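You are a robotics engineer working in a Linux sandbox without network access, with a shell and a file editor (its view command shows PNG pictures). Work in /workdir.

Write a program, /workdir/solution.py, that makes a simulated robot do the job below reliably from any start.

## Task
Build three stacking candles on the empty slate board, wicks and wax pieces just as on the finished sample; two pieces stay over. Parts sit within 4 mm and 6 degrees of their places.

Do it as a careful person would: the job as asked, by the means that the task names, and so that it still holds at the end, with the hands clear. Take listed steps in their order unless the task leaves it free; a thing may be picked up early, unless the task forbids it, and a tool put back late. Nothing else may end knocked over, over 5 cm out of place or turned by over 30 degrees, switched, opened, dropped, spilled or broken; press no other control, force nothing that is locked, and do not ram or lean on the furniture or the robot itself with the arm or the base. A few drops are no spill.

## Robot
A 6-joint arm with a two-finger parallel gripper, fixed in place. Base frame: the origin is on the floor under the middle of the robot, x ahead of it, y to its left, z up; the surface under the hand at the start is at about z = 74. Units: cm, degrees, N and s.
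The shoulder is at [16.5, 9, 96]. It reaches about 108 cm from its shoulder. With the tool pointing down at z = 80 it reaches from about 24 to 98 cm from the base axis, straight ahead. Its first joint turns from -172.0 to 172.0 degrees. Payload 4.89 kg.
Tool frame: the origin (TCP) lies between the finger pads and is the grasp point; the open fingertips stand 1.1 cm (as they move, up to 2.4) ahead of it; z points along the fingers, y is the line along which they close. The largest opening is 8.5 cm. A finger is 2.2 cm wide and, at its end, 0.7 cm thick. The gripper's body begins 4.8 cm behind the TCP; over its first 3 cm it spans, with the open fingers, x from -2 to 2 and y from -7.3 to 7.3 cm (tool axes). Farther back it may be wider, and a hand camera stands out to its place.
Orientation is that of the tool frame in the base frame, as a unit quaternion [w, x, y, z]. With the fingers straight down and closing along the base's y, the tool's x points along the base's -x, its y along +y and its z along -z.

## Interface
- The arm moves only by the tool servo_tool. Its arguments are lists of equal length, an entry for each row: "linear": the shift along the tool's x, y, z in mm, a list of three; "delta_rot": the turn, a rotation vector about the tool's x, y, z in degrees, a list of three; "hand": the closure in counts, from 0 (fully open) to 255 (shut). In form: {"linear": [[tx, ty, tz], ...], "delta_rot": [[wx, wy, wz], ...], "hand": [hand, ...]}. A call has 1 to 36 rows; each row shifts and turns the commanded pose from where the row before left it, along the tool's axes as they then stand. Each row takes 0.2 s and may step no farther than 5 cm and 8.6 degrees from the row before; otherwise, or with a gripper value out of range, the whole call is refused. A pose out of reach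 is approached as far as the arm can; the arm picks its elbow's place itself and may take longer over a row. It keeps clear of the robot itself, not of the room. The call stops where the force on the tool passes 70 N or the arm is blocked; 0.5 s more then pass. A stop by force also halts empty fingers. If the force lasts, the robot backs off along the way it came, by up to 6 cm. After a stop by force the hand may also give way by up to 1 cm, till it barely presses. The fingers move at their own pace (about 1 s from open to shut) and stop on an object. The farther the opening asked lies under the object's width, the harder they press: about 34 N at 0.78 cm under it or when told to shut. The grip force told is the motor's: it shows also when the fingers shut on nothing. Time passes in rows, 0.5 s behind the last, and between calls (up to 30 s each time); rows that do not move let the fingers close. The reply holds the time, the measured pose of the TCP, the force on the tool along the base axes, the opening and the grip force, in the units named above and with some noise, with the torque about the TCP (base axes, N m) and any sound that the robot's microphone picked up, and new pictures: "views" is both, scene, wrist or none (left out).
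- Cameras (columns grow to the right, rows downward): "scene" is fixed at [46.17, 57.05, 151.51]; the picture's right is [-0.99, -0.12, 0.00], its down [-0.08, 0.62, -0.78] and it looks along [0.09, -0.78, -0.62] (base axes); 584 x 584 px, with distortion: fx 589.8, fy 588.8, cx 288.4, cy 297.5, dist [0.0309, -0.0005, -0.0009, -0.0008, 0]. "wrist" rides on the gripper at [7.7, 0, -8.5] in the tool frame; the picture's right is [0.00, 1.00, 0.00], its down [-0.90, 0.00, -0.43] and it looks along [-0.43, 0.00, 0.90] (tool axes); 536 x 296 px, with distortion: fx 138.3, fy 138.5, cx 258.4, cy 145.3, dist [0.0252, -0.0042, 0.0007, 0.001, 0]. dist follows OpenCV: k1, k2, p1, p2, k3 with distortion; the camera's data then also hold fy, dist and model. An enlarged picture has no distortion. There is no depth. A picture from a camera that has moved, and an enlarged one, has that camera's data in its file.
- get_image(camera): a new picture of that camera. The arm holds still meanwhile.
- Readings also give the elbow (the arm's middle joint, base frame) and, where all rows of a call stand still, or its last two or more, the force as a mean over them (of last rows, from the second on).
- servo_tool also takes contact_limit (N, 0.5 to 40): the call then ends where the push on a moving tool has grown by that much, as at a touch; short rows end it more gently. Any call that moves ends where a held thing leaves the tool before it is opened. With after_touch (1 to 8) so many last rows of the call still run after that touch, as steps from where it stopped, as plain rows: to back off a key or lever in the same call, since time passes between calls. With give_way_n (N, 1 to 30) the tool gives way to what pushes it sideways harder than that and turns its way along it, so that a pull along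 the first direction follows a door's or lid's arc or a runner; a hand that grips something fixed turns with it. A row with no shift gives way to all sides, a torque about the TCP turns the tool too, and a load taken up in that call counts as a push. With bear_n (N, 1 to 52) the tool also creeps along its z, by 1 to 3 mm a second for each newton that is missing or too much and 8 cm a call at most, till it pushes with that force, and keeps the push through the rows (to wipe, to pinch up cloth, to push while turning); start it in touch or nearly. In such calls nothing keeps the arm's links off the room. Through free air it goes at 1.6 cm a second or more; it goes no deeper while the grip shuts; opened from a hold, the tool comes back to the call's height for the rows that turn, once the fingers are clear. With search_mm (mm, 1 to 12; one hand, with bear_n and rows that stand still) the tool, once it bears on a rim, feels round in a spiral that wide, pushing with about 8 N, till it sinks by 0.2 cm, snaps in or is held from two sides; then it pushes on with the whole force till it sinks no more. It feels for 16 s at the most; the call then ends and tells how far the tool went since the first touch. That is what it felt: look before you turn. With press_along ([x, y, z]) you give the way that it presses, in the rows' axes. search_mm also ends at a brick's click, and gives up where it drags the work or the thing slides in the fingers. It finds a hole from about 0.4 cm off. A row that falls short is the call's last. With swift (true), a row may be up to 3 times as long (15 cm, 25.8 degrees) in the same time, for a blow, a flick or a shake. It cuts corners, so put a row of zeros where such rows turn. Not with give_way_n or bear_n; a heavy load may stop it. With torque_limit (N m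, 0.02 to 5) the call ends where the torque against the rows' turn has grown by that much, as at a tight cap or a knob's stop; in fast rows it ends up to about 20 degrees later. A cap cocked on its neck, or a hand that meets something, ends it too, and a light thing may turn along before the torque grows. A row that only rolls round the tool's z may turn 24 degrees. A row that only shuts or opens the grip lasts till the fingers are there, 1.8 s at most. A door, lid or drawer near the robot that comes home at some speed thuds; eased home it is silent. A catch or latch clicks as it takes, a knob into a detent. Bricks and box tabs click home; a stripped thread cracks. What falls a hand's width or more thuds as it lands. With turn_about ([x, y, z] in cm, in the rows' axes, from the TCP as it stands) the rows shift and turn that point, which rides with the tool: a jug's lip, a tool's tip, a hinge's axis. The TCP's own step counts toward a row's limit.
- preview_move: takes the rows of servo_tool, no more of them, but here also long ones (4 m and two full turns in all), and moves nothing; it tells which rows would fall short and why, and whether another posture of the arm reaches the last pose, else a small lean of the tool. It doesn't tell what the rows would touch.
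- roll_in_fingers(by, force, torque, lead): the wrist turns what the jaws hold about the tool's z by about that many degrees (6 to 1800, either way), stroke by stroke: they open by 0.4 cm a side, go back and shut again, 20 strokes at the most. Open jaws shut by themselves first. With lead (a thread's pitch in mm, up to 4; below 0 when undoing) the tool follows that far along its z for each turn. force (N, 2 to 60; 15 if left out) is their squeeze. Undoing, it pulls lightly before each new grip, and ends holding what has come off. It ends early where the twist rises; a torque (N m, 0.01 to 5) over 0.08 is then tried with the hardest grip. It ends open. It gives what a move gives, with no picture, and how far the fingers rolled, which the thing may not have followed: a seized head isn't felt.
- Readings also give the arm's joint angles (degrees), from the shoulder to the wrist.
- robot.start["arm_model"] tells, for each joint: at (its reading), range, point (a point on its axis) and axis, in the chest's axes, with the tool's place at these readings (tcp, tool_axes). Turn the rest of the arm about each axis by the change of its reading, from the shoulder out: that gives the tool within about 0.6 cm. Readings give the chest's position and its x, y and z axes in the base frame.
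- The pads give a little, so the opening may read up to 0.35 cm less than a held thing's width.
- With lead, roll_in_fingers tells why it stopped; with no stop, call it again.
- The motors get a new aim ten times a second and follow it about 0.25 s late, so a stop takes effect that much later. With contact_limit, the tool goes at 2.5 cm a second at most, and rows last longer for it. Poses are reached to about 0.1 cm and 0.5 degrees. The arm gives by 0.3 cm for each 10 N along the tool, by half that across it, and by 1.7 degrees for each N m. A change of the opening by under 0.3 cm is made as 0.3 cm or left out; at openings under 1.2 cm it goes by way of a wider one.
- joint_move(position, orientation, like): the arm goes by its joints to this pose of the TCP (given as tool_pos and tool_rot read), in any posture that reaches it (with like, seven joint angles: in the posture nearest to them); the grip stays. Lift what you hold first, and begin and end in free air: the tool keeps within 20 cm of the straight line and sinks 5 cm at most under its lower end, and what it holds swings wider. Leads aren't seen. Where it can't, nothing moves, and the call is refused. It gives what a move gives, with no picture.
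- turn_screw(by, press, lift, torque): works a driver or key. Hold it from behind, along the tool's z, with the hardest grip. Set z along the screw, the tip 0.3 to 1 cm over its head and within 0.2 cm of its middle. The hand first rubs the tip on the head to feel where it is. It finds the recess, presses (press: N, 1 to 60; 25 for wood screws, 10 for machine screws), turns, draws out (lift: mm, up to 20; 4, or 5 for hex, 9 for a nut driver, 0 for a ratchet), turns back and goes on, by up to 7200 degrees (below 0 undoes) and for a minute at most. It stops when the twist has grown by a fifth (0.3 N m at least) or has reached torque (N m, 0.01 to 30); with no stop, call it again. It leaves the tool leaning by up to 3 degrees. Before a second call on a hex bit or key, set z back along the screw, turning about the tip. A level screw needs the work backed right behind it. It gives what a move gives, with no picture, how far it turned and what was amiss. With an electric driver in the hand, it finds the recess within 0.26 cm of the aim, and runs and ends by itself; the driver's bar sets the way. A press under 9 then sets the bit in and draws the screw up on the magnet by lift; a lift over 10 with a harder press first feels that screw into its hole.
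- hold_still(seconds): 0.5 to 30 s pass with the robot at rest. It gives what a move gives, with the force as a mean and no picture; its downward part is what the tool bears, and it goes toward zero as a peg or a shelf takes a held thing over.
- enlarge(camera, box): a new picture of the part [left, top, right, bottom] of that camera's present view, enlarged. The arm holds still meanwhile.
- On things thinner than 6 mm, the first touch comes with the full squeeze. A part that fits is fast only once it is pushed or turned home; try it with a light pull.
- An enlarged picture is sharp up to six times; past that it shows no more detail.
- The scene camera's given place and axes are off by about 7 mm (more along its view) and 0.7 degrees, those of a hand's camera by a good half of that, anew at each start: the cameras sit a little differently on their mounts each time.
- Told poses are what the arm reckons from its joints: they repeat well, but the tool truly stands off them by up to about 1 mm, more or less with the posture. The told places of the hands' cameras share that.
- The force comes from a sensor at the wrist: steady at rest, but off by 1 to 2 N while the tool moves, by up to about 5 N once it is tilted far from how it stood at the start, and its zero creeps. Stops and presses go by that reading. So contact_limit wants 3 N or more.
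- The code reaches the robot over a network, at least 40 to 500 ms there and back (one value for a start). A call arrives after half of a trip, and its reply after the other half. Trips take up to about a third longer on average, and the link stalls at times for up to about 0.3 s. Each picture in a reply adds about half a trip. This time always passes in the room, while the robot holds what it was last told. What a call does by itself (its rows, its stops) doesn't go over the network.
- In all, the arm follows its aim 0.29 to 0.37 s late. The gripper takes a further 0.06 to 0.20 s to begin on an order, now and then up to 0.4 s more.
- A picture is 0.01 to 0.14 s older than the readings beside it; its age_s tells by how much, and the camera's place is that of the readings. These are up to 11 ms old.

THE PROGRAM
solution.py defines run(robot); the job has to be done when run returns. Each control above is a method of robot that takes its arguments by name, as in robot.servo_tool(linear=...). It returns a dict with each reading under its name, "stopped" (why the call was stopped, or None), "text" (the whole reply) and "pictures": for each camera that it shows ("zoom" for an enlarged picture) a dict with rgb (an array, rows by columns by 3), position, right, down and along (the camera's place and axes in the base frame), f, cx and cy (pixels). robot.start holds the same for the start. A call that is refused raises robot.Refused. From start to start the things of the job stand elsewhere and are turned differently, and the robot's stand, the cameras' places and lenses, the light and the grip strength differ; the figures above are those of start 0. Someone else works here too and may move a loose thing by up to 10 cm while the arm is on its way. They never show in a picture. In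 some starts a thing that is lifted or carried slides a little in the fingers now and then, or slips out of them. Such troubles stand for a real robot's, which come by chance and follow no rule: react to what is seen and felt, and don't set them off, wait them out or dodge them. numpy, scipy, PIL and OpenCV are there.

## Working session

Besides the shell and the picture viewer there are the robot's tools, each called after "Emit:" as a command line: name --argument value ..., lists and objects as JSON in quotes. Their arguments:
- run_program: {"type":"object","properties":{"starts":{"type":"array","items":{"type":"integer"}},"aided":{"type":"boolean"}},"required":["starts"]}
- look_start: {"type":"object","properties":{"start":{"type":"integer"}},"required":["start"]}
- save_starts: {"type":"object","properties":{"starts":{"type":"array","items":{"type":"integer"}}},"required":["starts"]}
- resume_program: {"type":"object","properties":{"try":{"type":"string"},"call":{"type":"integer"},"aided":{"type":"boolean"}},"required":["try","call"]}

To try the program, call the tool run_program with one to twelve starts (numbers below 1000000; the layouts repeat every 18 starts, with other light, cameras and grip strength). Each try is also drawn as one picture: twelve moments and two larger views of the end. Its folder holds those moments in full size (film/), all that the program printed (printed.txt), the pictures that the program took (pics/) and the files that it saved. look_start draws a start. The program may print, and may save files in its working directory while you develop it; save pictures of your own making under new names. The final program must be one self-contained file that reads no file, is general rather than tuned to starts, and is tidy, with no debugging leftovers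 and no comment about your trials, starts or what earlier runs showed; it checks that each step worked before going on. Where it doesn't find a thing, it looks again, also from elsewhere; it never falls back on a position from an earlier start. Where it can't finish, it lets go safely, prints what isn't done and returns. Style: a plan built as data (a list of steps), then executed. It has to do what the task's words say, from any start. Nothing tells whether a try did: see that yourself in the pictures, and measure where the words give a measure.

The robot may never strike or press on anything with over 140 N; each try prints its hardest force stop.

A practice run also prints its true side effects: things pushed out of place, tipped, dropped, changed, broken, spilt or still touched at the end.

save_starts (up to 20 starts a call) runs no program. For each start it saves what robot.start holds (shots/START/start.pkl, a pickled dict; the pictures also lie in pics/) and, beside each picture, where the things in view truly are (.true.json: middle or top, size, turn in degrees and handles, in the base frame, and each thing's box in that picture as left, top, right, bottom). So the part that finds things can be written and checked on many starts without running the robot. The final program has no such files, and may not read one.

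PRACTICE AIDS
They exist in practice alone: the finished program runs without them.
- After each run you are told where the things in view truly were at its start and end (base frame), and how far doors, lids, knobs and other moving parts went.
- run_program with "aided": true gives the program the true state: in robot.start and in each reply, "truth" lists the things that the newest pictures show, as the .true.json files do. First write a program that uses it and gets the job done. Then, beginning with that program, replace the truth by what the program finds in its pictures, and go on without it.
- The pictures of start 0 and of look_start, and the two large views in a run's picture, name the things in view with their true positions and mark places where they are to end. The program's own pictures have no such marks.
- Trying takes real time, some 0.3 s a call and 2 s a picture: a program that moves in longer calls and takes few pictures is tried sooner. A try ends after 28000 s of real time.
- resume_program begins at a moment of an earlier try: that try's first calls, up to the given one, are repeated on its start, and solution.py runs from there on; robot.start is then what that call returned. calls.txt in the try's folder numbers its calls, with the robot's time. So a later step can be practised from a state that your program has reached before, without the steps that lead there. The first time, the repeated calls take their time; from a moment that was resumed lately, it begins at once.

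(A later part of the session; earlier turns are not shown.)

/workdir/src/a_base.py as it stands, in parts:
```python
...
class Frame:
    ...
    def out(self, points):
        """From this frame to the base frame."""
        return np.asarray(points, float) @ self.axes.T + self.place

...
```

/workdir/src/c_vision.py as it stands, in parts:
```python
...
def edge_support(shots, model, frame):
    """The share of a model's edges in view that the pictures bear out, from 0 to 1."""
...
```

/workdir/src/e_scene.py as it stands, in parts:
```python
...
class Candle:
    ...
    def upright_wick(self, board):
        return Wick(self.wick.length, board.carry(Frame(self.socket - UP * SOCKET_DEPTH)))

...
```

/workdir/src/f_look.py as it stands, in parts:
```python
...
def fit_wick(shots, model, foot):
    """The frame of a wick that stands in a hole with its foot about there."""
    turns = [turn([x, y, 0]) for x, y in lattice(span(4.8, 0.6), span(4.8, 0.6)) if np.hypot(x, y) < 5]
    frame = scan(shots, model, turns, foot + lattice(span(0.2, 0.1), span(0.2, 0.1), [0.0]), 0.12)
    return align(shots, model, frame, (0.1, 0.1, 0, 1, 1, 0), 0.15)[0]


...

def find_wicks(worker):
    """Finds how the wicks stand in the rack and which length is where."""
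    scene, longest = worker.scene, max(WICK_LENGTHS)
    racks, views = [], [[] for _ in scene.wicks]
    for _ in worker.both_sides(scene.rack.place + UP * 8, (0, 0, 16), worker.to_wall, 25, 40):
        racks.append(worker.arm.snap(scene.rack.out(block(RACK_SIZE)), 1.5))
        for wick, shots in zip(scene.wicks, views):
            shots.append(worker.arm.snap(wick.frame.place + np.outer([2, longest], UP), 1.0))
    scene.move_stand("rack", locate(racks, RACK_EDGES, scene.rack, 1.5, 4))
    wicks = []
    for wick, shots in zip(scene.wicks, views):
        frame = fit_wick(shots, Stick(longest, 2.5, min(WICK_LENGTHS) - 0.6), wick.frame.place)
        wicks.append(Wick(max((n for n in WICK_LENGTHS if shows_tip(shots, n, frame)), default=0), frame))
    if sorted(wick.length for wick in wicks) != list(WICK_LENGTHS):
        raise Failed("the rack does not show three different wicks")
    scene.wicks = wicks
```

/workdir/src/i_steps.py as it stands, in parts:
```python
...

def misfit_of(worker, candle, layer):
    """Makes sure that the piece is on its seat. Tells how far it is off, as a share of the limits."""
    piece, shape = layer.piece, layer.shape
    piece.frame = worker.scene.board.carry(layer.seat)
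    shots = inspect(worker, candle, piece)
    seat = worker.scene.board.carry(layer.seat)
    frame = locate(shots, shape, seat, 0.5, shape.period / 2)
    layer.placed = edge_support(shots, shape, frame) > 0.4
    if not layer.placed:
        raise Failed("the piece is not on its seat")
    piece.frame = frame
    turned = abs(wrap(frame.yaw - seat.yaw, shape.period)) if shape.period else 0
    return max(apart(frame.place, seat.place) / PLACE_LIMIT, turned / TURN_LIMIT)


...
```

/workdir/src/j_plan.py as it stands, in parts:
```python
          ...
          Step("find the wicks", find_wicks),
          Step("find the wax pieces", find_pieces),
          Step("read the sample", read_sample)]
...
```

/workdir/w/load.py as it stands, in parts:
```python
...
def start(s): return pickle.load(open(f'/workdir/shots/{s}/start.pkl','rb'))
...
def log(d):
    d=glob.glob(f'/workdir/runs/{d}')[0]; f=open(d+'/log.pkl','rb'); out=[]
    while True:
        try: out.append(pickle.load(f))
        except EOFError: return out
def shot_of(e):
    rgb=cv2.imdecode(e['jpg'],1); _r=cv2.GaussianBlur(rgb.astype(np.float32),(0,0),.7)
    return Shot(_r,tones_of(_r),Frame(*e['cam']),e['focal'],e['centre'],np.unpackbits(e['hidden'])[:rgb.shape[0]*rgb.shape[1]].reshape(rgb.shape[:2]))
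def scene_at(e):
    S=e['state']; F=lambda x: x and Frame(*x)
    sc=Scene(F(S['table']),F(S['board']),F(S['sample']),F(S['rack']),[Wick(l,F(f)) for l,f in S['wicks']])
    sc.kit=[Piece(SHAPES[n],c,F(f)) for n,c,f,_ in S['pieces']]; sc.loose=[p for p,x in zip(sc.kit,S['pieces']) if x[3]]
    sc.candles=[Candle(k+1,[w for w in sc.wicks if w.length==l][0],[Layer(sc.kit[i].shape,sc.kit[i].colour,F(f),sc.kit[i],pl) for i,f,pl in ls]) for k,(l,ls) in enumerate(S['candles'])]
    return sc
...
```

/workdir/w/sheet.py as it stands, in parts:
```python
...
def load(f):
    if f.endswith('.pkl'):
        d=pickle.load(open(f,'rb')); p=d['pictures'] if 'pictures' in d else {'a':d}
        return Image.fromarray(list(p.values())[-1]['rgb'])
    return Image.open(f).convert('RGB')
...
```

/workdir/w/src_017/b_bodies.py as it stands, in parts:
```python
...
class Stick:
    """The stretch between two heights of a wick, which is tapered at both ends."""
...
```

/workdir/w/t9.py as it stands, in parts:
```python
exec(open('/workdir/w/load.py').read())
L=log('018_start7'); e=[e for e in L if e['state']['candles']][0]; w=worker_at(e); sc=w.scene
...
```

```bash
cd /workdir && cat > w/t10.py <<'E'
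exec(open('/workdir/w/load.py').read())
for d in sorted(glob.glob('runs/01[89]_*')):
    d=d[5:]; L=log(d); I=[e for e in L if 'inspect' in e['by'][:2]]; out=[]
    for k in range(0,len(I)-3,4):
        g=I[k:k+4]; 
        if 'misfit_of' in g[0]['by']: continue
        sc=scene_at(g[0]); c=sc.candles[int(g[0]['tag'][-1])-1]
        if c.pieces: continue
        shots=[shot_of(g[1]),shot_of(g[3])]; foot=c.upright_wick(sc.board).frame.place; n=c.wick.length
        bare=Stick(n,1.65,n); f=fit_wick(shots,bare,foot)
        out.append('%.2f/%.2f/%.2f'%(edge_support(shots,Stick(n,n-2.2,n),f),edge_support(shots,bare,f),min(edge_support([s],bare,f) for s in shots)))
    W=[e for e in L if 'find_wicks' in e['by'][:1]][:8]; sc=scene_at([e for e in L if e['tag'].startswith('find the wax')][0]); r=[]
    for j,w in enumerate(sc.wicks):
        shots=[shot_of(W[1+j]),shot_of(W[5+j])]; r.append('%.2f'%min(edge_support([s],Stick(w.length,2.5,w.length),w.frame) for s in shots))
    print(d,' '.join(out),'| rack',*r)
E
python w/t10.py; python - <<'E'
exec(open('/workdir/w/load.py').read())
print(start(0)['arm_model']['range'])
E
```

```text
018_start1 0.76/0.78/0.78 0.83/0.81/0.81 0.73/0.71/0.64 | rack 0.62 0.74 0.70
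018_start4 0.74/0.63/0.59 0.74/0.69/0.67 0.63/0.66/0.64 | rack 0.63 0.61 0.66
018_start6 0.82/0.87/0.87 0.87/0.89/0.88 0.75/0.79/0.76 | rack 0.74 0.82 0.82
018_start7  | rack 0.68 0.70 0.53
018_start8 0.83/0.85/0.85 0.88/0.87/0.85 0.81/0.83/0.78 0.87/0.87/0.86 | rack 0.61 0.83 0.83
018_start9 0.78/0.82/0.80 0.84/0.87/0.86 0.78/0.78/0.72 0.86/0.85/0.84 0.79/0.77/0.70 | rack 0.72 0.78 0.79
019_start10 0.70/0.71/0.71 0.24/0.26/0.26 0.21/0.26/0.22 0.23/0.33/0.29 0.28/0.29/0.28 0.17/0.31/0.31 0.22/0.28/0.25 | rack 0.65 0.73 0.69
019_start11 0.86/0.80/0.76 0.85/0.85/0.83 0.81/0.78/0.75 0.83/0.83/0.81 0.78/0.78/0.75 0.77/0.79/0.76 0.86/0.84/0.78 | rack 0.60 0.81 0.82
019_start12 0.86/0.87/0.85 0.86/0.88/0.86 0.79/0.79/0.76 0.85/0.89/0.88 0.79/0.78/0.75 0.83/0.88/0.87 | rack 0.72 0.80 0.78
019_start13 0.76/0.73/0.67 0.83/0.84/0.81 0.79/0.78/0.73 0.82/0.82/0.81 0.78/0.79/0.75 0.77/0.75/0.71 | rack 0.78 0.78 0.78
019_start14 0.76/0.85/0.82 0.69/0.79/0.76 0.82/0.77/0.70 0.68/0.81/0.77 0.77/0.74/0.64 0.78/0.79/0.71 | rack 0.78 0.82 0.72
019_start15 0.81/0.85/0.85 0.82/0.88/0.85 0.80/0.82/0.77 0.83/0.88/0.85 0.82/0.80/0.74 0.80/0.85/0.84 | rack 0.81 0.84 0.85
019_start16 0.80/0.81/0.81 0.83/0.80/0.79 0.74/0.76/0.68 0.81/0.78/0.78 0.73/0.75/0.70 0.84/0.84/0.82 | rack 0.66 0.78 0.76
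019_start17 0.78/0.74/0.69 0.83/0.79/0.79 0.74/0.73/0.64 0.83/0.78/0.78 0.68/0.69/0.58 0.74/0.75/0.74 | rack 0.71 0.77 0.76
019_start7 0.26/0.31/0.30 0.33/0.38/0.37 0.38/0.31/0.29 0.80/0.73/0.72 0.61/0.67/0.60 0.81/0.75/0.75 0.59/0.64/0.60 0.29/0.30/0.25 0.28/0.32/0.30 0.26/0.31/0.29 0.26/0.35/0.33 0.36/0.31/0.31 | rack 0.65 0.68 0.60
[[-170.0, 170.0], [-95.0, 112.0], [0.0, 0.0], [2.0, 164.0], [-66.0, 273.0], [-170.0, 170.0], [-175.0, 175.0]]
```

```bash
cd /workdir; wc -l src/*; cat w/build.sh; cat src/a_base.py src/b_bodies.py
```

```text
  153 src/a_base.py
  152 src/b_bodies.py
  343 src/c_vision.py
  150 src/d_arm.py
  237 src/e_scene.py
  215 src/f_look.py
   86 src/g_sample.py
  226 src/h_handle.py
  245 src/i_steps.py
  107 src/j_plan.py
 1914 total
#!/bin/bash
cd /workdir; python - "$@" <<'P'
import glob,sys
parts=[open(f).read().strip('\n') for f in sorted(glob.glob('src/[a-z]_*.py'))+sys.argv[1:]]
open('solution.py','w').write('\n\n\n'.join(parts)+'\n')
P
python -m py_compile solution.py; wc -l solution.py
"""Builds three stacking candles on the empty slate board, just as on the finished sample.

The hand camera finds the table and the things on it, is calibrated on the board and reads the
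sample. From that a list of steps is made and carried out. The hand works leaning, so that a wick
passes beside the gripper and each piece can be carried all the way down to its seat.

Units are cm, degrees and N, in the base frame. A hand pose is the array [x, y, z, heading, lean]:
the place of the TCP, the direction that the fingers lean towards, and their angle from plumb.
"""
import heapq
import itertools
from contextlib import suppress
from dataclasses import dataclass, field, replace
from functools import cached_property
from typing import Callable

import cv2
import numpy as np
from scipy.optimize import linear_sum_assignment
from scipy.spatial.transform import Rotation

# The workplace and the kit.
TABLE_Z = 74.0
TABLE_SIZE = (116.3, 39.8)
SILL_DEPTH, SILL_UNDER, SILL_TOP = 9.2, 23.7, 26.6
WINDOW_DEPTH = 5.0
BOARD_SIZE = (29.0, 10.4, 2.4)
SOCKET_PITCH, SOCKET_DEPTH, NUMBER_OFFSET = 9.5, 1.55, 4.3
SAUCER_RADIUS, SAUCER_RISE = 3.19, 0.15
RACK_SIZE = (14.2, 4.9, 3.0)
RACK_PITCH, RACK_DEPTH = 5.0, 2.2
WICK_RADIUS, WICK_TIP, WICK_TAPER, WICK_LENGTHS = 0.3, 0.16, 0.35, (14.1, 16.7, 19.9)
WICK_SURPLUS = 2.7  # by how much a wick is longer than its stack of pieces
HEIGHT_STEP = 0.2  # the heights of all pieces are multiples of this
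TURN_STEP = 15.0  # the sample's turns are read to the nearest multiple of this
SPARE_PIECES = 2
PLACE_LIMIT, TURN_LIMIT = 0.4, 6.0  # how far a piece may be off
HOLE_RADIUS, HOLE_CHAMFER, EDGE_CHAMFER = 0.385, 0.2, 0.11

# The robot.
UPPER_ARM, FOREARM, WRIST_SIDE, WRIST_LINK, WRIST_TO_TCP = 42.5, 39.2, 13.3, 10.0, 24.2
SWING_LIMIT = 108.0  # where the first joint would take the arm into the robot's body
FULL_OPENING, COUNTS_PER_CM = 8.5, 30.0
FINGER_WIDTH, MAX_ROWS = 2.2, 36
MOUNT_SPREAD = (0.4, 0.4, 0.4, 0.5, 0.5, 0.5, 0.008)  # the camera's place, turn and focal length

UP = np.array([0.0, 0.0, 1.0])


class Failed(Exception):
    """A step did not work out."""


# ---------------------------------------------------------------------------------- geometry

def unit(v):
    return v / np.maximum(np.linalg.norm(v, axis=-1, keepdims=True), 1e-9)


def direction(angle):
    """Level unit vector(s) at this angle from the base's x."""
    a = np.radians(angle)
    return np.stack([np.cos(a), np.sin(a), np.zeros_like(a)], axis=-1)


def angle_of(v):
    return float(np.degrees(np.arctan2(v[1], v[0])))


def wrap(angle, period=360.0):
    return (angle + period / 2) % period - period / 2


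def turn(vector):
    """Rotation matrix of a rotation vector in degrees."""
    return cv2.Rodrigues(np.radians(np.asarray(vector, float)))[0]


def span(reach, step):
    """Values from -reach to reach, about a step apart, with 0 among them."""
    n = round(reach / step)
    return np.linspace(-reach, reach, 2 * n + 1) if n else np.zeros(1)


def apart(a, b):
    """The level distance between places."""
    return np.linalg.norm((a - b)[..., :2], axis=-1)


def lattice(*values):
    return np.stack(np.meshgrid(*values, indexing="ij"), axis=-1).reshape(-1, len(values))


@dataclass
class Frame:
    """Where a thing is and how it is turned."""
    place: np.ndarray
    axes: np.ndarray = field(default_factory=lambda: np.eye(3))

    @staticmethod
    def level(place, yaw):
        return Frame(np.asarray(place, float), turn(UP * yaw))

    @property
    def yaw(self):
        return angle_of(self.axes[:, 0])

    @property
    def tilt(self):
        return float(np.degrees(np.arccos(np.clip(self.axes[2, 2], -1, 1))))

    def out(self, points):
        """From this frame to the base frame."""
        return np.asarray(points, float) @ self.axes.T + self.place

    def into(self, points):
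        """From the base frame to this frame."""
        return (np.asarray(points, float) - self.place) @ self.axes

    def carry(self, inner):
        return Frame(self.out(inner.place), self.axes @ inner.axes)

    def relative(self, outer):
        return Frame(self.into(outer.place), self.axes.T @ outer.axes)


def tool_frame(pose):
    ahead, lean = direction(pose[3]), np.radians(pose[4])
    x = -ahead * np.cos(lean) - UP * np.sin(lean)
    z = ahead * np.sin(lean) - UP * np.cos(lean)
    return Frame(np.array(pose[:3], float), np.stack([x, np.cross(z, x), z], axis=1))


def hand_pose(place, heading, lean):
    return np.array([*place, heading, lean], float)


def putting(spot, target, heading, lean):
    """The hand pose that puts this spot of the tool frame at the target."""
    return hand_pose(target - tool_frame([0, 0, 0, heading, lean]).out(spot), heading, lean)


def shifted(pose, shift):
    return pose + np.array([*shift, 0.0, 0.0])


def between(start, end, step, turn_step):
    """The poses on the straight way from one pose to another, without the first."""
    change = end - start
    count = max(np.linalg.norm(change[:3]) / step, np.linalg.norm(change[3:]) / turn_step, 1)
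    return np.linspace(start, end, int(np.ceil(count)) + 1)[1:]


# ---------------------------------------------------------------------------- models of things
# A model tells which of its edges a camera sees, as line segments in the model's own frame.

def loop(points):
    return np.stack([points, np.roll(points, -1, axis=0)], axis=1)


def circle(radius, z, count=36):
    return direction(np.arange(count) * 360 / count) * radius + UP * z


def silhouette(points, eye):
    """The outline of a convex cloud of points."""
    sight = unit(points.mean(axis=0) - eye)
    across = np.linalg.svd(sight[None])[2][1:]
    flat = (points - eye) @ across.T / ((points - eye) @ sight)[:, None]
    return loop(points[cv2.convexHull(flat.astype(np.float32), returnPoints=False)[:, 0]])


class Shape:
    """A wax piece: rings (radius, height) around a hole, with the origin under its middle."""

    def __init__(self, name, profile, sides=0, rib_depth=0.0, creases=(0, 1, 2, 3)):
        self.name, self.profile, self.sides, self.creases = name, profile, sides, creases
        self.radius, self.height = np.max(profile, axis=0)
        self.period = 360 / sides if sides else 0.0
        self.width = 2 * self.radius * np.cos(np.radians(self.period / 2))
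        self.top_radius = profile[-1][0]
        self.waist = np.mean([z for r, z in profile if r == self.radius])
        self.prism = bool(sides) and not rib_depth
        angles = np.linspace(0, 360, sides if self.prism else 72, endpoint=False)
        dent = rib_depth * (1 - np.cos(np.radians(angles * sides))) / 2
        self.rings = np.array([direction(angles) * (r - dent)[:, None] + UP * z for r, z in profile])

    @cached_property
    def faces(self):
        """Outward normals of the bands of faces: the bottom, those between rings, the top."""
        around = np.roll(self.rings, -1, axis=1) - self.rings
        bands = np.cross(around[:-1], np.diff(self.rings, axis=0))
        cap = np.broadcast_to(UP, (1, *bands.shape[1:]))
        return np.concatenate([-cap, bands, cap])

    def skin(self, with_top):
        """Points and normals around the middle of its side, and on its top."""
        around = circle(1.0, 0)
        radius = np.interp(self.height / 2, *np.transpose(self.profile)[::-1])
        side = around * radius * self.width / (2 * self.radius) + UP * self.height / 2
        top = circle(max(0.6 * self.top_radius, 0.75), self.height)[:len(around) * with_top]
        return np.concatenate([side, top]), np.concatenate([around, np.tile(UP, (len(top), 1))])

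    def outline(self, eye):
        hull = silhouette(self.rings.reshape(-1, 3), eye)
        if self.prism or not self.sides:
            return hull
        found = [hull[abs(hull[:, 0, 2] - hull[:, 1, 2]) > 1]]
        for ring, outward in ((self.rings[1], -1), (self.rings[2], 1)):
            sight = eye - ring
            found.append(loop(ring)[((ring * sight)[:, :2].sum(-1) > 0) != (sight[:, 2] * outward > 0)])
        return np.concatenate(found)

    def edges(self, eye):
        found = [self.outline(eye)]
        for k in self.creases:
            sight = eye - self.rings[k]
            k %= len(self.rings)
            found.append(loop(self.rings[k])[((self.faces[k:k + 2] * sight).sum(-1) > 0).all(0)])
        if self.prism:
            facing = (self.faces[2] * (eye - self.rings[1])).sum(-1) > 0
            found.append(self.rings[1:3].swapaxes(0, 1)[facing & np.roll(facing, 1)])
        for z, outward in ((0.0, -1), (self.height, 1)):
            rise = (eye[2] - z) * outward
            if rise > 0:
                throat = circle(HOLE_RADIUS, z - outward * HOLE_CHAMFER)
                at_mouth = throat + (eye - throat) * HOLE_CHAMFER / (rise + HOLE_CHAMFER)
                visible = np.linalg.norm(at_mouth[:, :2], axis=1) < HOLE_RADIUS + HOLE_CHAMFER
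                found += [loop(circle(HOLE_RADIUS + HOLE_CHAMFER, z)), loop(throat)[visible]]
        return np.concatenate(found)


def chamfered(radius, height, inset=EDGE_CHAMFER):
    return [(radius - inset, 0), (radius, EDGE_CHAMFER),
            (radius, height - EDGE_CHAMFER), (radius - inset, height)]


SHAPES = {shape.name: shape for shape in (
    Shape("disc", chamfered(2.7, 1.6)),
    Shape("hexagon", chamfered(2.6, 2.2, 0.13), sides=6),
    Shape("drum", chamfered(2.1, 2.8), sides=12, rib_depth=0.15),
    Shape("cube", chamfered(2.45, 3.4, 0.15), sides=4),
    Shape("cone", [(2.1, 0), (2.2, EDGE_CHAMFER), (2.2, 1.1), (0.8, 3.6)], creases=(0, -1)),
    Shape("ball", [(2.2 * np.cos(a), 1.9 + 2.2 * np.sin(a))
                   for a in np.linspace(-1, 1, 15) * np.arcsin(1.9 / 2.2)], creases=(0, -1)))}


@dataclass
class Stacked:
    """A piece between others: only the edges of its near side show."""
    shape: Shape

    def edges(self, eye):
        edges = self.shape.edges(eye)
        middles = edges.mean(axis=1)[:, :2]
        return edges[(middles @ unit(eye[:2]) > -0.7) & (np.linalg.norm(middles, axis=1) > 0.7)]


@dataclass
class Stick:
    """The stretch between two heights of a wick, which is tapered at both ends."""
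    length: float
    low: float
    high: float

    def edges(self, eye):
        profile = [0, WICK_TAPER, self.length - WICK_TAPER, self.length]
        heights = np.clip(profile, self.low, self.high)
        radii = np.interp(heights, profile, [WICK_TIP, WICK_RADIUS, WICK_RADIUS, WICK_TIP])
        outline = silhouette(np.concatenate([circle(r, z) for r, z in zip(radii, heights)]), eye)
        z = outline[:, :, 2]
        return outline[(z[:, 0] != z[:, 1]) | (z[:, 0] == 0) | (z[:, 0] == self.length)]


@dataclass
class Lines:
    """Edges that show from wherever the camera looks, and the outline of a body, if it has one."""
    segments: np.ndarray
    body: np.ndarray = None

    def edges(self, eye):
        if self.body is None:
            return self.segments
        outline = silhouette(self.body, eye)
        return np.concatenate([self.segments, outline[outline[:, :, 2].min(axis=1) < -1]])


def rectangle(length, width, z=0.0):
    corners = np.array([[-1, 1, 0], [-1, -1, 0], [1, -1, 0], [1, 1, 0]]) * [length / 2, width / 2, 0]
    return loop(corners + UP * z)


def block(size, top=0.0):
    return np.concatenate([rectangle(*size[:2], z)[:, 0] for z in (top, -size[2])])


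# Table, boards and rack have their origin in the middle of their top and x along their length.
# The table's y points to the wall; a board's numbers are on its -y side and count along x.
SOCKETS = np.outer([-1, 0, 1], [SOCKET_PITCH, 0, 0])
RACK_HOLES = np.outer([-1, 0, 1], [RACK_PITCH, 0, 0])
TABLE_EDGES = Lines(rectangle(*TABLE_SIZE)[:3])
RACK_EDGES = Lines(rectangle(*RACK_SIZE[:2]), block(RACK_SIZE))
SAUCERS = Lines(np.concatenate([loop(circle(SAUCER_RADIUS, 0, 72) + s) for s in SOCKETS]))
BOARD_EDGES = Lines(np.concatenate([SAUCERS.segments, rectangle(*BOARD_SIZE[:2], -SAUCER_RISE)]),
                    block(BOARD_SIZE, -SAUCER_RISE))
```

```bash
cd /workdir; cat src/c_vision.py src/d_arm.py
```

```text
# ------------------------------------------------------------------------------------ pictures

def read_at(image, pixels):
    grid = np.clip(pixels, -1e4, 1e4).astype(np.float32).reshape(len(pixels), -1, 2)
    values = cv2.remap(image, grid, None, cv2.INTER_LINEAR, borderMode=cv2.BORDER_REPLICATE)
    return values.reshape(*pixels.shape[:-1], 3)


def tones_of(rgb):
    """The picture with its shadows lifted, so that edges in them count as well."""
    return np.float32(20 * np.sqrt(rgb * 160 / max(np.percentile(rgb, 90), 60) + 12))


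@dataclass
class Shot:
    """A picture and its camera, whose axes are the picture's right, down and along."""
    rgb: np.ndarray
    tones: np.ndarray
    camera: Frame
    focal: float
    centre: np.ndarray
    hidden: np.ndarray

    @staticmethod
    def of(picture):
        u, _, v = np.linalg.svd(np.stack([picture[k] for k in ("right", "down", "along")], axis=1))
        rgb = cv2.GaussianBlur(picture["rgb"].astype(np.float32), (0, 0), 0.7)
        rim = np.pad(np.zeros(np.subtract(rgb.shape[:2], 6), np.uint8), 3, constant_values=1)
        return Shot(rgb, tones_of(rgb), Frame(np.array(picture["position"], float), u @ v),
                    picture["f"], np.array([picture["cx"], picture["cy"]]), rim)

    def behind(self, clouds):
        """The same picture, with what these convex clouds of points cover marked as hidden."""
        hidden = self.hidden.copy()
        for cloud in clouds:
            if self.camera.into(cloud)[:, 2].min() > 0.5:
                cv2.fillConvexPoly(hidden, cv2.convexHull(np.int32(np.rint(self.project(cloud)))), 1)
        return replace(self, hidden=hidden)

    def behind_spheres(self, spheres):
        rims = unit(lattice([-1, 0, 1], [-1, 0, 1], [-1, 0, 1]))
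        return self.behind(spheres[:, None, :3] + (spheres[:, None, 3:] + 0.15) * rims)

    def corrected(self, mount):
        """The same picture, with the camera shifted, turned and its focal length scaled."""
        camera = self.camera.carry(Frame(mount[:3], turn(mount[3:6])))
        return replace(self, camera=camera, focal=self.focal * (1 + mount[6]))

    def project(self, points):
        seen = self.camera.into(points)
        return self.centre + self.focal * seen[..., :2] / np.maximum(seen[..., 2:], 1e-3)

    def cells(self, pixels):
        """The rows and columns of these pixels, or of the picture's rim where they lie beyond."""
        cells = np.clip(np.rint(pixels[..., ::-1]), 0, np.subtract(self.hidden.shape, 1))
        return tuple(np.moveaxis(cells.astype(int), -1, 0))

    def shows(self, pixels):
        return self.hidden[self.cells(pixels)] == 0

    def pixels_per_cm(self, place):
        return self.focal / max(self.camera.into(place)[2], 1.0)

    def gradients(self, blur):
        """The products xx, xy and yy of the colour gradient, per pixel."""
        image = cv2.GaussianBlur(self.tones, (0, 0), blur)
        dy, dx = np.gradient(image * blur, axis=(0, 1))
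        return np.stack([(dx * dx).sum(-1), (dx * dy).sum(-1), (dy * dy).sum(-1)], axis=-1)


def trace(shot, segments, frame, count):
    """About count points along these segments of a thing, with their normals in the picture."""
    ends = shot.project(frame.out(segments))
    lengths = np.linalg.norm(np.diff(shot.camera.into(frame.out(segments)), axis=1)[:, 0], axis=1)
    lengths *= np.sqrt(np.maximum(1e-4, 1 - (unit(np.diff(segments, axis=1)[:, 0]) * unit(
        frame.into(shot.camera.place) - segments[:, 0])).sum(-1) ** 2))
    total = np.cumsum(lengths)
    marks = (np.arange(count) + 0.5) / count * total[-1]
    index = np.searchsorted(total, marks)
    part = ((total[index] - marks) / lengths[index])[:, None]
    points = segments[index, 0] * part + segments[index, 1] * (1 - part)
    return points, unit(ends[index, 1] - ends[index, 0]) @ np.array([[0.0, -1.0], [1.0, 0.0]])


def visible_edges(shot, model, frame, count=240):
    return trace(shot, model.edges(frame.into(shot.camera.place)), frame, count)


def nearest_edges(shot, pixels, normals, reach):
    """How far along each normal the best colour edge lies, and how strong it is."""
    offsets = span(reach + 1, 0.5)
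    line = pixels[:, None] + offsets[:, None] * normals[:, None]
    along = normals[:, None, ::-1] * [1.5, -1.5]
    colours = sum(read_at(shot.tones, line + k * along) for k in (-1, 0, 1)) / 3
    slope = np.linalg.norm(np.gradient(colours, 0.5, axis=1), axis=2)
    peak = (slope[:, 1:-1] >= slope[:, :-2]) & (slope[:, 1:-1] > slope[:, 2:])
    merit = peak * np.sqrt(slope[:, 1:-1]) * np.exp(-0.5 * (offsets[1:-1] / reach) ** 2)
    best = merit.argmax(axis=1) + 1
    before, top, after = (slope[np.arange(len(best)), best + k] for k in (-1, 0, 1))
    fraction = np.clip(0.5 * (after - before) / (2 * top - before - after + 1e-6), -0.5, 0.5)
    return offsets[best] + 0.5 * fraction, top * (merit.max(axis=1) > 0) * shot.shows(pixels)


def edge_support(shots, model, frame):
    """The share of a model's edges in view that the pictures bear out, from 0 to 1."""
    shares = []
    for shot in shots:
        points, normals = visible_edges(shot, model, frame)
        pixels = shot.project(frame.out(points))
        slack = max(0.8, 0.035 * shot.pixels_per_cm(frame.place))
        offset, strength = nearest_edges(shot, pixels, normals, 2.5 * slack)
        share = strength ** 2 / (strength ** 2 + 9) * np.exp(-0.5 * (offset / slack) ** 2)
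        shares.append(share[shot.shows(pixels)])
    shares = np.concatenate(shares)
    return float(shares.sum() / max(len(shares), 100))


def edge_scores(shots, model, turns, places, step):
    """How well the pictures show a model's edges at these turns and places, about a step apart."""
    scores = np.zeros((len(turns), len(places)))
    middle = places.mean(axis=0)
    for shot in shots:
        gradients = shot.gradients(max(0.8, 0.45 * step * shot.pixels_per_cm(middle)))
        for k, axes in enumerate(turns):
            points, normals = visible_edges(shot, model, Frame(middle, axes), 120)
            pixels = shot.project(points @ axes.T + places[:, None])
            xx, xy, yy = np.moveaxis(gradients[shot.cells(pixels)], -1, 0)
            x, y = normals.T
            across = xx * x * x + 2 * xy * x * y + yy * y * y
            strength = np.sqrt(np.maximum(across - 6 * (xx + yy - across), 0))
            scores[k] += (shot.shows(pixels) * strength / (strength + 6)).mean(axis=1)
    return scores / len(shots)


def scan(shots, model, turns, places, step):
    scores = edge_scores(shots, model, turns, places, step)
    k, j = np.unravel_index(scores.argmax(), scores.shape)
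    return Frame(places[j], turns[k])


def align(shots, model, frame, spread, reach, basis=np.eye(3), mount_spread=np.zeros(7)):
    """Fits a model's edges to the pictures, looking for them up to reach cm away.

    spread tells how far the frame may be off: along and about the axes of basis. mount_spread
    tells the same of the camera. Gives the frame and the correction of the camera's mount.
    """
    spreads = np.array([*spread, *mount_spread], float)
    free = np.flatnonzero(spreads)
    change = np.zeros(len(spreads))

    def moved(x):
        return Frame(frame.place + basis @ x[:3], turn(basis @ x[3:6]) @ frame.axes)

    def misfit(x, matches):
        now = moved(x)
        return np.concatenate([((shot.corrected(x[6:]).project(now.out(points)) - pixels) * normals)
                               .sum(-1) for shot, points, pixels, normals in matches])

    for radius in np.geomspace(max(2.0, reach * shots[0].pixels_per_cm(frame.place)), 2.0, 6):
        matches, trust = [], []
        for shot in shots:
            view = shot.corrected(change[6:])
            points, normals = visible_edges(view, model, moved(change))
            pixels = view.project(moved(change).out(points))
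            offset, strength = nearest_edges(view, pixels, normals, radius)
            matches.append((shot, points, pixels + offset[:, None] * normals, normals))
            trust.append(strength ** 2 / (strength ** 2 + 16))
        for _ in range(3):
            error = misfit(change, matches)
            slopes = np.stack([misfit(change + 1e-3 * np.eye(len(change))[k], matches) - error
                               for k in free], axis=1) * 1e3
            weight = np.concatenate(trust) / (1 + (error / (0.35 * radius)) ** 2) ** 2 / radius ** 2
            prior = 1 / spreads[free] ** 2
            change[free] -= np.linalg.solve((slopes.T * weight) @ slopes + np.diag(prior),
                                            (slopes.T * weight) @ error + prior * change[free])
    return moved(change), change[6:]


def locate(shots, model, frame, reach, swing):
    """Finds a level thing that is up to reach cm and swing degrees off from this frame."""
    extent, step = abs(model.edges(UP * 50 + 20)[..., :2]).max(), np.inf
    while step > 0.2:
        step = max(reach / 5, 0.12)
        yaw_step = np.degrees(1.3 * step / extent)
        frame = scan(shots, model, [turn(UP * yaw) @ frame.axes for yaw in span(swing, yaw_step)],
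                     frame.place + lattice(span(reach, step), span(reach, step), [0.0]), step)
        reach, swing = 1.5 * step, min(swing, 1.2 * yaw_step)
    return align(shots, model, frame, (0.3, 0.3, 0, 0, 0, 2 * swing), 0.2)[0]


def hue_of(rgb):
    """A vector that tells a colour apart from others, however bright the light."""
    grey = np.mean(rgb, axis=-1, keepdims=True)
    return (rgb - grey) / (np.linalg.norm(rgb - grey, axis=-1, keepdims=True) + 0.15 * grey + 1)


def colour_of(shots, shape, frame, stacked=False):
    """The hue of a piece's side and, unless it is in a stack, of its top."""
    points, normals = shape.skin(with_top=not stacked)
    colours = []
    for shot in shots:
        pixels = shot.project(frame.out(points))
        facing = (normals * unit(frame.into(shot.camera.place) - points)).sum(axis=1)
        colours.append(read_at(shot.rgb, pixels)[shot.shows(pixels) & (facing > 0.8 * facing.max())])
    colours = np.concatenate(colours)
    return hue_of(np.median(colours, axis=0)) if len(colours) else np.zeros(3)


def shows_hole(shots, shape, frame):
    """Whether one of the pictures shows a dark hole in the middle of a piece's top."""
    rings = frame.out([circle(0.12, shape.height - HOLE_CHAMFER), circle(0.7, shape.height)])
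    tones = [np.median(read_at(shot.tones, shot.project(rings)), axis=1) for shot in shots]
    return any(np.linalg.norm(top - hole) > 60 for hole, top in tones)


# ------------------------------------------------------------------------- views from straight up

def soft(value, threshold, width):
    """Near 1 above the threshold and near 0 below it."""
    return 0.5 + 0.5 * np.tanh((value - threshold) / width)


@dataclass
class TopView:
    """A level plane as seen from straight above: log colours, by the x and y of a frame."""
    frame: Frame
    cell: float
    points: np.ndarray
    colour: np.ndarray
    known: np.ndarray

    @staticmethod
    def of(shots, frame, size, cell, relative=True):
        """The mean of the pictures; relative colours are those against the plane's usual one."""
        xs, ys = span(size[0] / 2, cell), span(size[1] / 2, cell)
        points = frame.out(lattice(xs, ys, [0.0]).reshape(len(xs), len(ys), 3))
        colour, weight = np.zeros(points.shape), np.zeros((len(xs), len(ys), 1))
        for shot in shots:
            pixels = shot.project(points)
            seen, logs = shot.shows(pixels), np.log(read_at(shot.rgb, pixels) + 6)
            if seen.any():
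                share = (seen / ((points - shot.camera.place) ** 2).sum(axis=-1))[..., None]
                colour += share * (logs - relative * np.median(logs[seen], axis=0))
                weight += share
        return TopView(frame, cell, points, colour / np.maximum(weight, 1e-12), weight[..., 0] > 0)

    def best_match(self, layers, size, allowed=True):
        """The level frame where the patterns (functions of x and y) fit their maps best."""
        reach = span(round(np.hypot(*size) / 2 / self.cell + 4) * self.cell, self.cell)
        offsets = lattice(reach, reach, [0.0]).reshape(len(reach), len(reach), 3)
        best = (-np.inf, None)
        for yaw in np.arange(0, 180, 90 * self.cell / max(size)):
            x, y, _ = np.moveaxis(offsets @ turn(UP * yaw), -1, 0)
            score = sum(cv2.filter2D(np.float32(image), -1, np.float32(pattern(x, y)),
                                     borderType=cv2.BORDER_CONSTANT) for image, pattern in layers)
            score = np.where(allowed, score * self.cell ** 2 / (size[0] * size[1]), -np.inf)
            if score.max() > best[0]:
                spot = self.points[np.unravel_index(score.argmax(), score.shape)]
                best = (float(score.max()), Frame.level(spot, self.frame.yaw + yaw))
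        return best


def within(x, y, size, border=0.0):
    return (abs(x) < size[0] / 2 + border) & (abs(y) < size[1] / 2 + border)


def slab(size, border):
    """The pattern of a rectangle that stands out from a border around it."""
    return lambda x, y: 2.0 * within(x, y, size) - within(x, y, size, border)


def saucers(x, y):
    return np.hypot(x - SOCKET_PITCH * np.clip(np.rint(x / SOCKET_PITCH), -1, 1), y) < SAUCER_RADIUS


def spot_table(shots):
    """The table: a khaki rectangle on a red floor, with the wall on the side away from the robot."""
    evidence = 0
    for shot in shots:
        view = TopView.of([shot], Frame(UP * TABLE_Z), (280, 280), 1.5, relative=False)
        red, green, blue = np.moveaxis(view.colour, -1, 0)
        khaki = soft(green - 0.68 * red - 0.32 * blue, -0.065, 0.02) * soft(red - blue, 0.2, 0.06)
        evidence += view.known * soft(red, np.log(45), 0.1) * (2 * khaki - 1)
    score, table = view.best_match([(evidence, slab(TABLE_SIZE, 4.5))], TABLE_SIZE)
    if table.axes[:, 1] @ table.place < 0:
        table = Frame.level(table.place, table.yaw + 180)
    return score / len(shots), table


def spot_board(view, apart_from=None):
    """A slate board with brass saucers; the empty one shows them best."""
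    red, _, blue = np.moveaxis(view.colour, -1, 0)
    slate = soft(blue - red, 0.25, 0.08) * soft(-red, 0.2, 0.1)
    brass = soft(red - blue, 0.45, 0.1)
    allowed = apart_from is None or ~within(
        *np.moveaxis(apart_from.into(view.points), -1, 0)[:2], 1.8 * np.array(BOARD_SIZE))
    return view.best_match([(slate, lambda x, y: slab(BOARD_SIZE, 1.2)(x, y) - saucers(x, y)),
                            (brass, saucers)], BOARD_SIZE[:2], allowed)


def spot_rack(view):
    red, green, _ = np.moveaxis(view.colour, -1, 0)
    walnut = soft(red - green, 0.1, 0.05) * soft(-green, 0.25, 0.1) * soft(green - red, -0.8, 0.1)
    walnut *= view.frame.into(view.points)[..., 1] < TABLE_SIZE[1] / 2 - 4.5
    return view.best_match([(walnut, slab(RACK_SIZE, 1.2))], RACK_SIZE[:2])


def numbered(shots, board):
    """The board's frame, turned so that the printed numbers are on its -y side."""
    def print_contrast(frame):
        patch = lattice(span(0.4, 0.1), span(0.6, 0.1), [0.0]) - [0, NUMBER_OFFSET, 0]
        contrasts = [0.0]
        for shot, socket in itertools.product(shots, SOCKETS):
            pixels = shot.project(frame.out([socket + patch + [dx, 0, 0] for dx in (0, -2.2, 2.2)]))
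            if shot.shows(pixels).all() and frame.into(shot.camera.place)[1] < 15:
                number, *beside = np.log(read_at(shot.rgb, pixels).min(axis=-1).mean(axis=-1) + 6)
                contrasts.append(np.clip(number - max(beside), 0, 0.5))
        return sum(contrasts)

    return max((board, Frame.level(board.place, board.yaw + 180)), key=print_contrast)


def roundness(view):
    """How far colour edges close in around each spot as those of a piece do, from 0 to 1."""
    dx, dy = np.gradient(cv2.GaussianBlur(view.colour, (0, 0), 0.8), view.cell, axis=(0, 1))
    edges = ((dx + 1j * dy) ** 2).sum(axis=-1) * cv2.erode(np.uint8(view.known), np.ones((5, 5)))
    edges /= abs(edges) + 0.3 ** 2
    reach = span(10 * view.cell, view.cell)
    offsets = reach[:, None] + 1j * reach
    ring = (abs(abs(offsets) - 2.2) < 0.8) * np.exp(2j * np.angle(offsets))
    return sum(cv2.filter2D(np.float32(part(edges)), -1, np.float32(part(ring)),
                            borderType=cv2.BORDER_CONSTANT) for part in (np.real, np.imag)
               ) / abs(ring).sum()


def spot_pieces(shots, table, least=0.33):
    """The places on the table where a piece may lie, the likeliest first."""
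    plane = Frame(table.place + UP * 2.0, table.axes)
    views = [TopView.of([shot], plane, np.add(TABLE_SIZE, 8), 0.35) for shot in shots]
    score = np.max([roundness(view) for view in views], axis=0)
    score *= within(*np.moveaxis(plane.into(views[0].points), -1, 0)[:2], TABLE_SIZE)
    peaks = score >= np.maximum(least, cv2.dilate(score, np.ones((15, 15))))
    return views[0].points[peaks][np.argsort(-score[peaks])] - UP * 2.0
# ----------------------------------------------------------------------------------------- arm
# For keeping clear of things, the hand and the arm are clouds of spheres (x, y, z, radius).

def packed(low, high, radius):
    """Spheres that fill a box."""
    return lattice(*[np.linspace(a + radius, b - radius, round((b - a - 2 * radius) / radius / 1.3) + 1)
                     for a, b in zip(low, high)], [radius])


def chain(start, end, radius):
    count = int(np.ceil(np.linalg.norm(np.subtract(end, start)) / radius)) + 1
    return np.linspace([*start, radius], [*end, radius], count)


def carried(frame, spheres):
    return np.column_stack([frame.out(spheres[:, :3]), spheres[:, 3]])


def fingertip(opening):
    """How far the fingertips stand ahead of the TCP."""
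    return np.sqrt(5.7 ** 2 - (opening / 2 - 0.57) ** 2) - 3.3


def finger_spheres(opening):
    y, z = opening / 2, fingertip(opening)
    finger = np.concatenate([
        packed((-1.1, y, z - 3.75), (1.1, y + 0.7, z), 0.35),
        packed((-1.3, y + 0.3, z - 4.8), (1.3, y + 1.3, z - 1.2), 0.5),
        *[chain((x, y + 0.8, z - 4.6), (x, y + 2.7, z - 5.3), 0.9) for x in (-0.4, 0.4)],
        chain((0, y + 2.7, z - 5.3), (0, 5.2 + opening / 8, -7), 1.1),
        *[chain((x, y + 0.6, z - 4.8), (x, 1.3, -8.1), 0.8) for x in (-1.2, 1.2)],
        chain((0, 5.2 + opening / 8, -7), (0, 3, -9.5), 1.1)])
    return np.concatenate([finger, finger * [1, -1, 1, 1]])


HAND_SPHERES = np.concatenate([
    packed((-3, -4.2, -11), (3, 4.2, -7.8), 1.5),
    chain((0, 0, -12.5), (0, 0, -WRIST_TO_TCP), 4.0),
    packed((-5.45, -2.1, -11.7), (-3.15, 2.1, -8.2), 0.55),
    carried(Frame(np.array([7.7, 0, -8.5]), turn([0, -25.4, 0])),
            packed((-1.3, -1.3, -2.6), (1.3, 1.3, 0), 0.55)),
    chain((8.5, 0, -11), (3, 0, -14), 0.8)])


def arm_spheres(tools, shoulder):
    """The wrist and forearm for each of these tool frames, and whether the arm gets there."""
    along = np.array([tool.axes[:, 2] for tool in tools])
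    wrist = np.array([tool.place for tool in tools]) - WRIST_TO_TCP * along
    x, y, _ = (wrist - shoulder).T
    swing = np.degrees(np.arctan2(y, x) - np.arcsin(np.minimum(WRIST_SIDE / np.hypot(x, y), 1)))
    side = direction(swing + 90)
    second = wrist - WRIST_LINK * unit(np.cross(along, side))
    first = second - WRIST_SIDE * side
    reach = np.linalg.norm(first - shoulder, axis=1, keepdims=True)
    out = (first - shoulder) / reach
    ahead = (UPPER_ARM ** 2 - FOREARM ** 2 + reach ** 2) / (2 * reach)
    rise = np.sqrt(np.maximum(UPPER_ARM ** 2 - ahead ** 2, 0))
    elbow = shoulder + ahead * out + rise * np.cross(out, side)
    centres = np.concatenate([np.linspace(wrist, second, 3), np.linspace(second, first, 4)[1:],
                              np.linspace(first, elbow, 8)[1:]]).swapaxes(0, 1)
    within_reach = (reach[:, 0] < UPPER_ARM + FOREARM - 2) & (np.hypot(x, y) > WRIST_SIDE + 6)
    steady = (abs((along * side).sum(axis=1)) < 0.9) & (abs(swing) < SWING_LIMIT)
    return np.pad(centres, ((0, 0), (0, 0), (0, 1)), constant_values=5.8), within_reach & steady, swing


class Arm:
    """Moves the hand, grips and takes pictures."""

    def __init__(self, robot):
        self.robot, self.reading, self.counts = robot, robot.start, 0
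        self.shoulder = np.add(robot.start["chest position"], robot.start["arm_model"]["point"][0])
        self.whole_view = Shot.of(robot.start["pictures"]["wrist"])
        self.lens = self.tool.relative(self.whole_view.camera)
        self.mount = np.zeros(7)

    @property
    def tool(self):
        rotation = Rotation.from_quat(np.roll(self.reading["tool_rot"], -1))
        return Frame(np.array(self.reading["tool_pos"], float), rotation.as_matrix())

    @property
    def pose(self):
        tool, joints = self.tool, self.reading["joint angles"]
        roughly = joints[0] - joints[-1]
        heading = roughly + wrap(angle_of(tool.axes[:, 1]) - 90 - roughly)
        along = tool.axes[:, 2]
        return hand_pose(tool.place, heading, angle_of([-along[2], along @ direction(heading)]))

    @property
    def opening(self):
        return float(np.clip(self.reading["width"], 0, FULL_OPENING))

    def follow(self, poses, **options):
        """Goes through these poses, one to a row. Tells why it stopped early, if it did."""
        frames = [self.tool, *map(tool_frame, [*poses, poses[-1], poses[-1]])]
        rows = [before.relative(after) for before, after in itertools.pairwise(frames)]
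        for first in range(0, len(rows), MAX_ROWS):
            batch = rows[first:first + MAX_ROWS]
            self.reading = self.robot.servo_tool(
                linear=[(10 * row.place).tolist() for row in batch],
                delta_rot=[Rotation.from_matrix(row.axes).as_rotvec(degrees=True).tolist()
                           for row in batch],
                hand=[self.counts] * len(batch), **options)
            if self.reading["stopped"]:
                return self.reading["stopped"]
            if np.linalg.norm(self.tool.place - frames[first + len(batch)].place) > 1.5:
                return "it fell short"
        return None

    def move(self, *corners, step=3.5):
        """Goes through free air in straight lines, with a halt at each corner."""
        poses = []
        for start, end in itertools.pairwise([self.pose, *corners]):
            poses += [*between(start, end, step, 7.0), end]
        reason = self.follow(poses[:-1])
        if reason:
            raise Failed(f"the hand did not arrive ({reason})")

    def settle(self, pose):
        """Closes the last gap to a pose nearby."""
        for _ in range(3):
            if np.linalg.norm(self.tool.place - pose[:3]) < 0.04:
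                break
            self.move(pose, step=1.0)

    def feel(self, pose, force, step=0.5):
        """Goes slowly to a pose, and tells whether a push of this force stopped it before."""
        return self.follow(between(self.pose, pose, step, 3.0), contact_limit=force) is not None

    def grip(self, opening):
        self.counts = int(np.clip(round(255 - opening * COUNTS_PER_CM), 0, 255))
        self.reading = self.robot.servo_tool(linear=[[0, 0, 0]], delta_rot=[[0, 0, 0]],
                                             hand=[self.counts])

    def pause(self):
        self.reading = self.robot.hold_still(seconds=0.6)

    def snap(self, points, margin):
        """An enlarged picture of these points and of what lies within the margin around them."""
        view = replace(self.whole_view, camera=self.tool.carry(self.lens))
        pixels = view.project(np.reshape(points, (-1, 1, 3)) + margin * np.r_[np.eye(3), -np.eye(3)])
        low, high = pixels.min(axis=(0, 1)), pixels.max(axis=(0, 1))
        size = np.array(view.rgb.shape[1::-1], float)
        half = size / 2 * np.clip(max((high - low) / size), 1 / 6, 1)
        middle = np.clip((low + high) / 2, half, size - half)
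        box = np.clip([*(middle - half), *(middle + half)], 0, [*size, *size])
        shot = Shot.of(self.robot.enlarge(camera="wrist", box=box.tolist())["pictures"]["zoom"])
        shot.camera.place = self.tool.place + shot.camera.axes @ self.lens.axes.T @ self.lens.place
        fingers = carried(self.tool, finger_spheres(self.opening))
        return shot.corrected(self.mount).behind_spheres(fingers)
```

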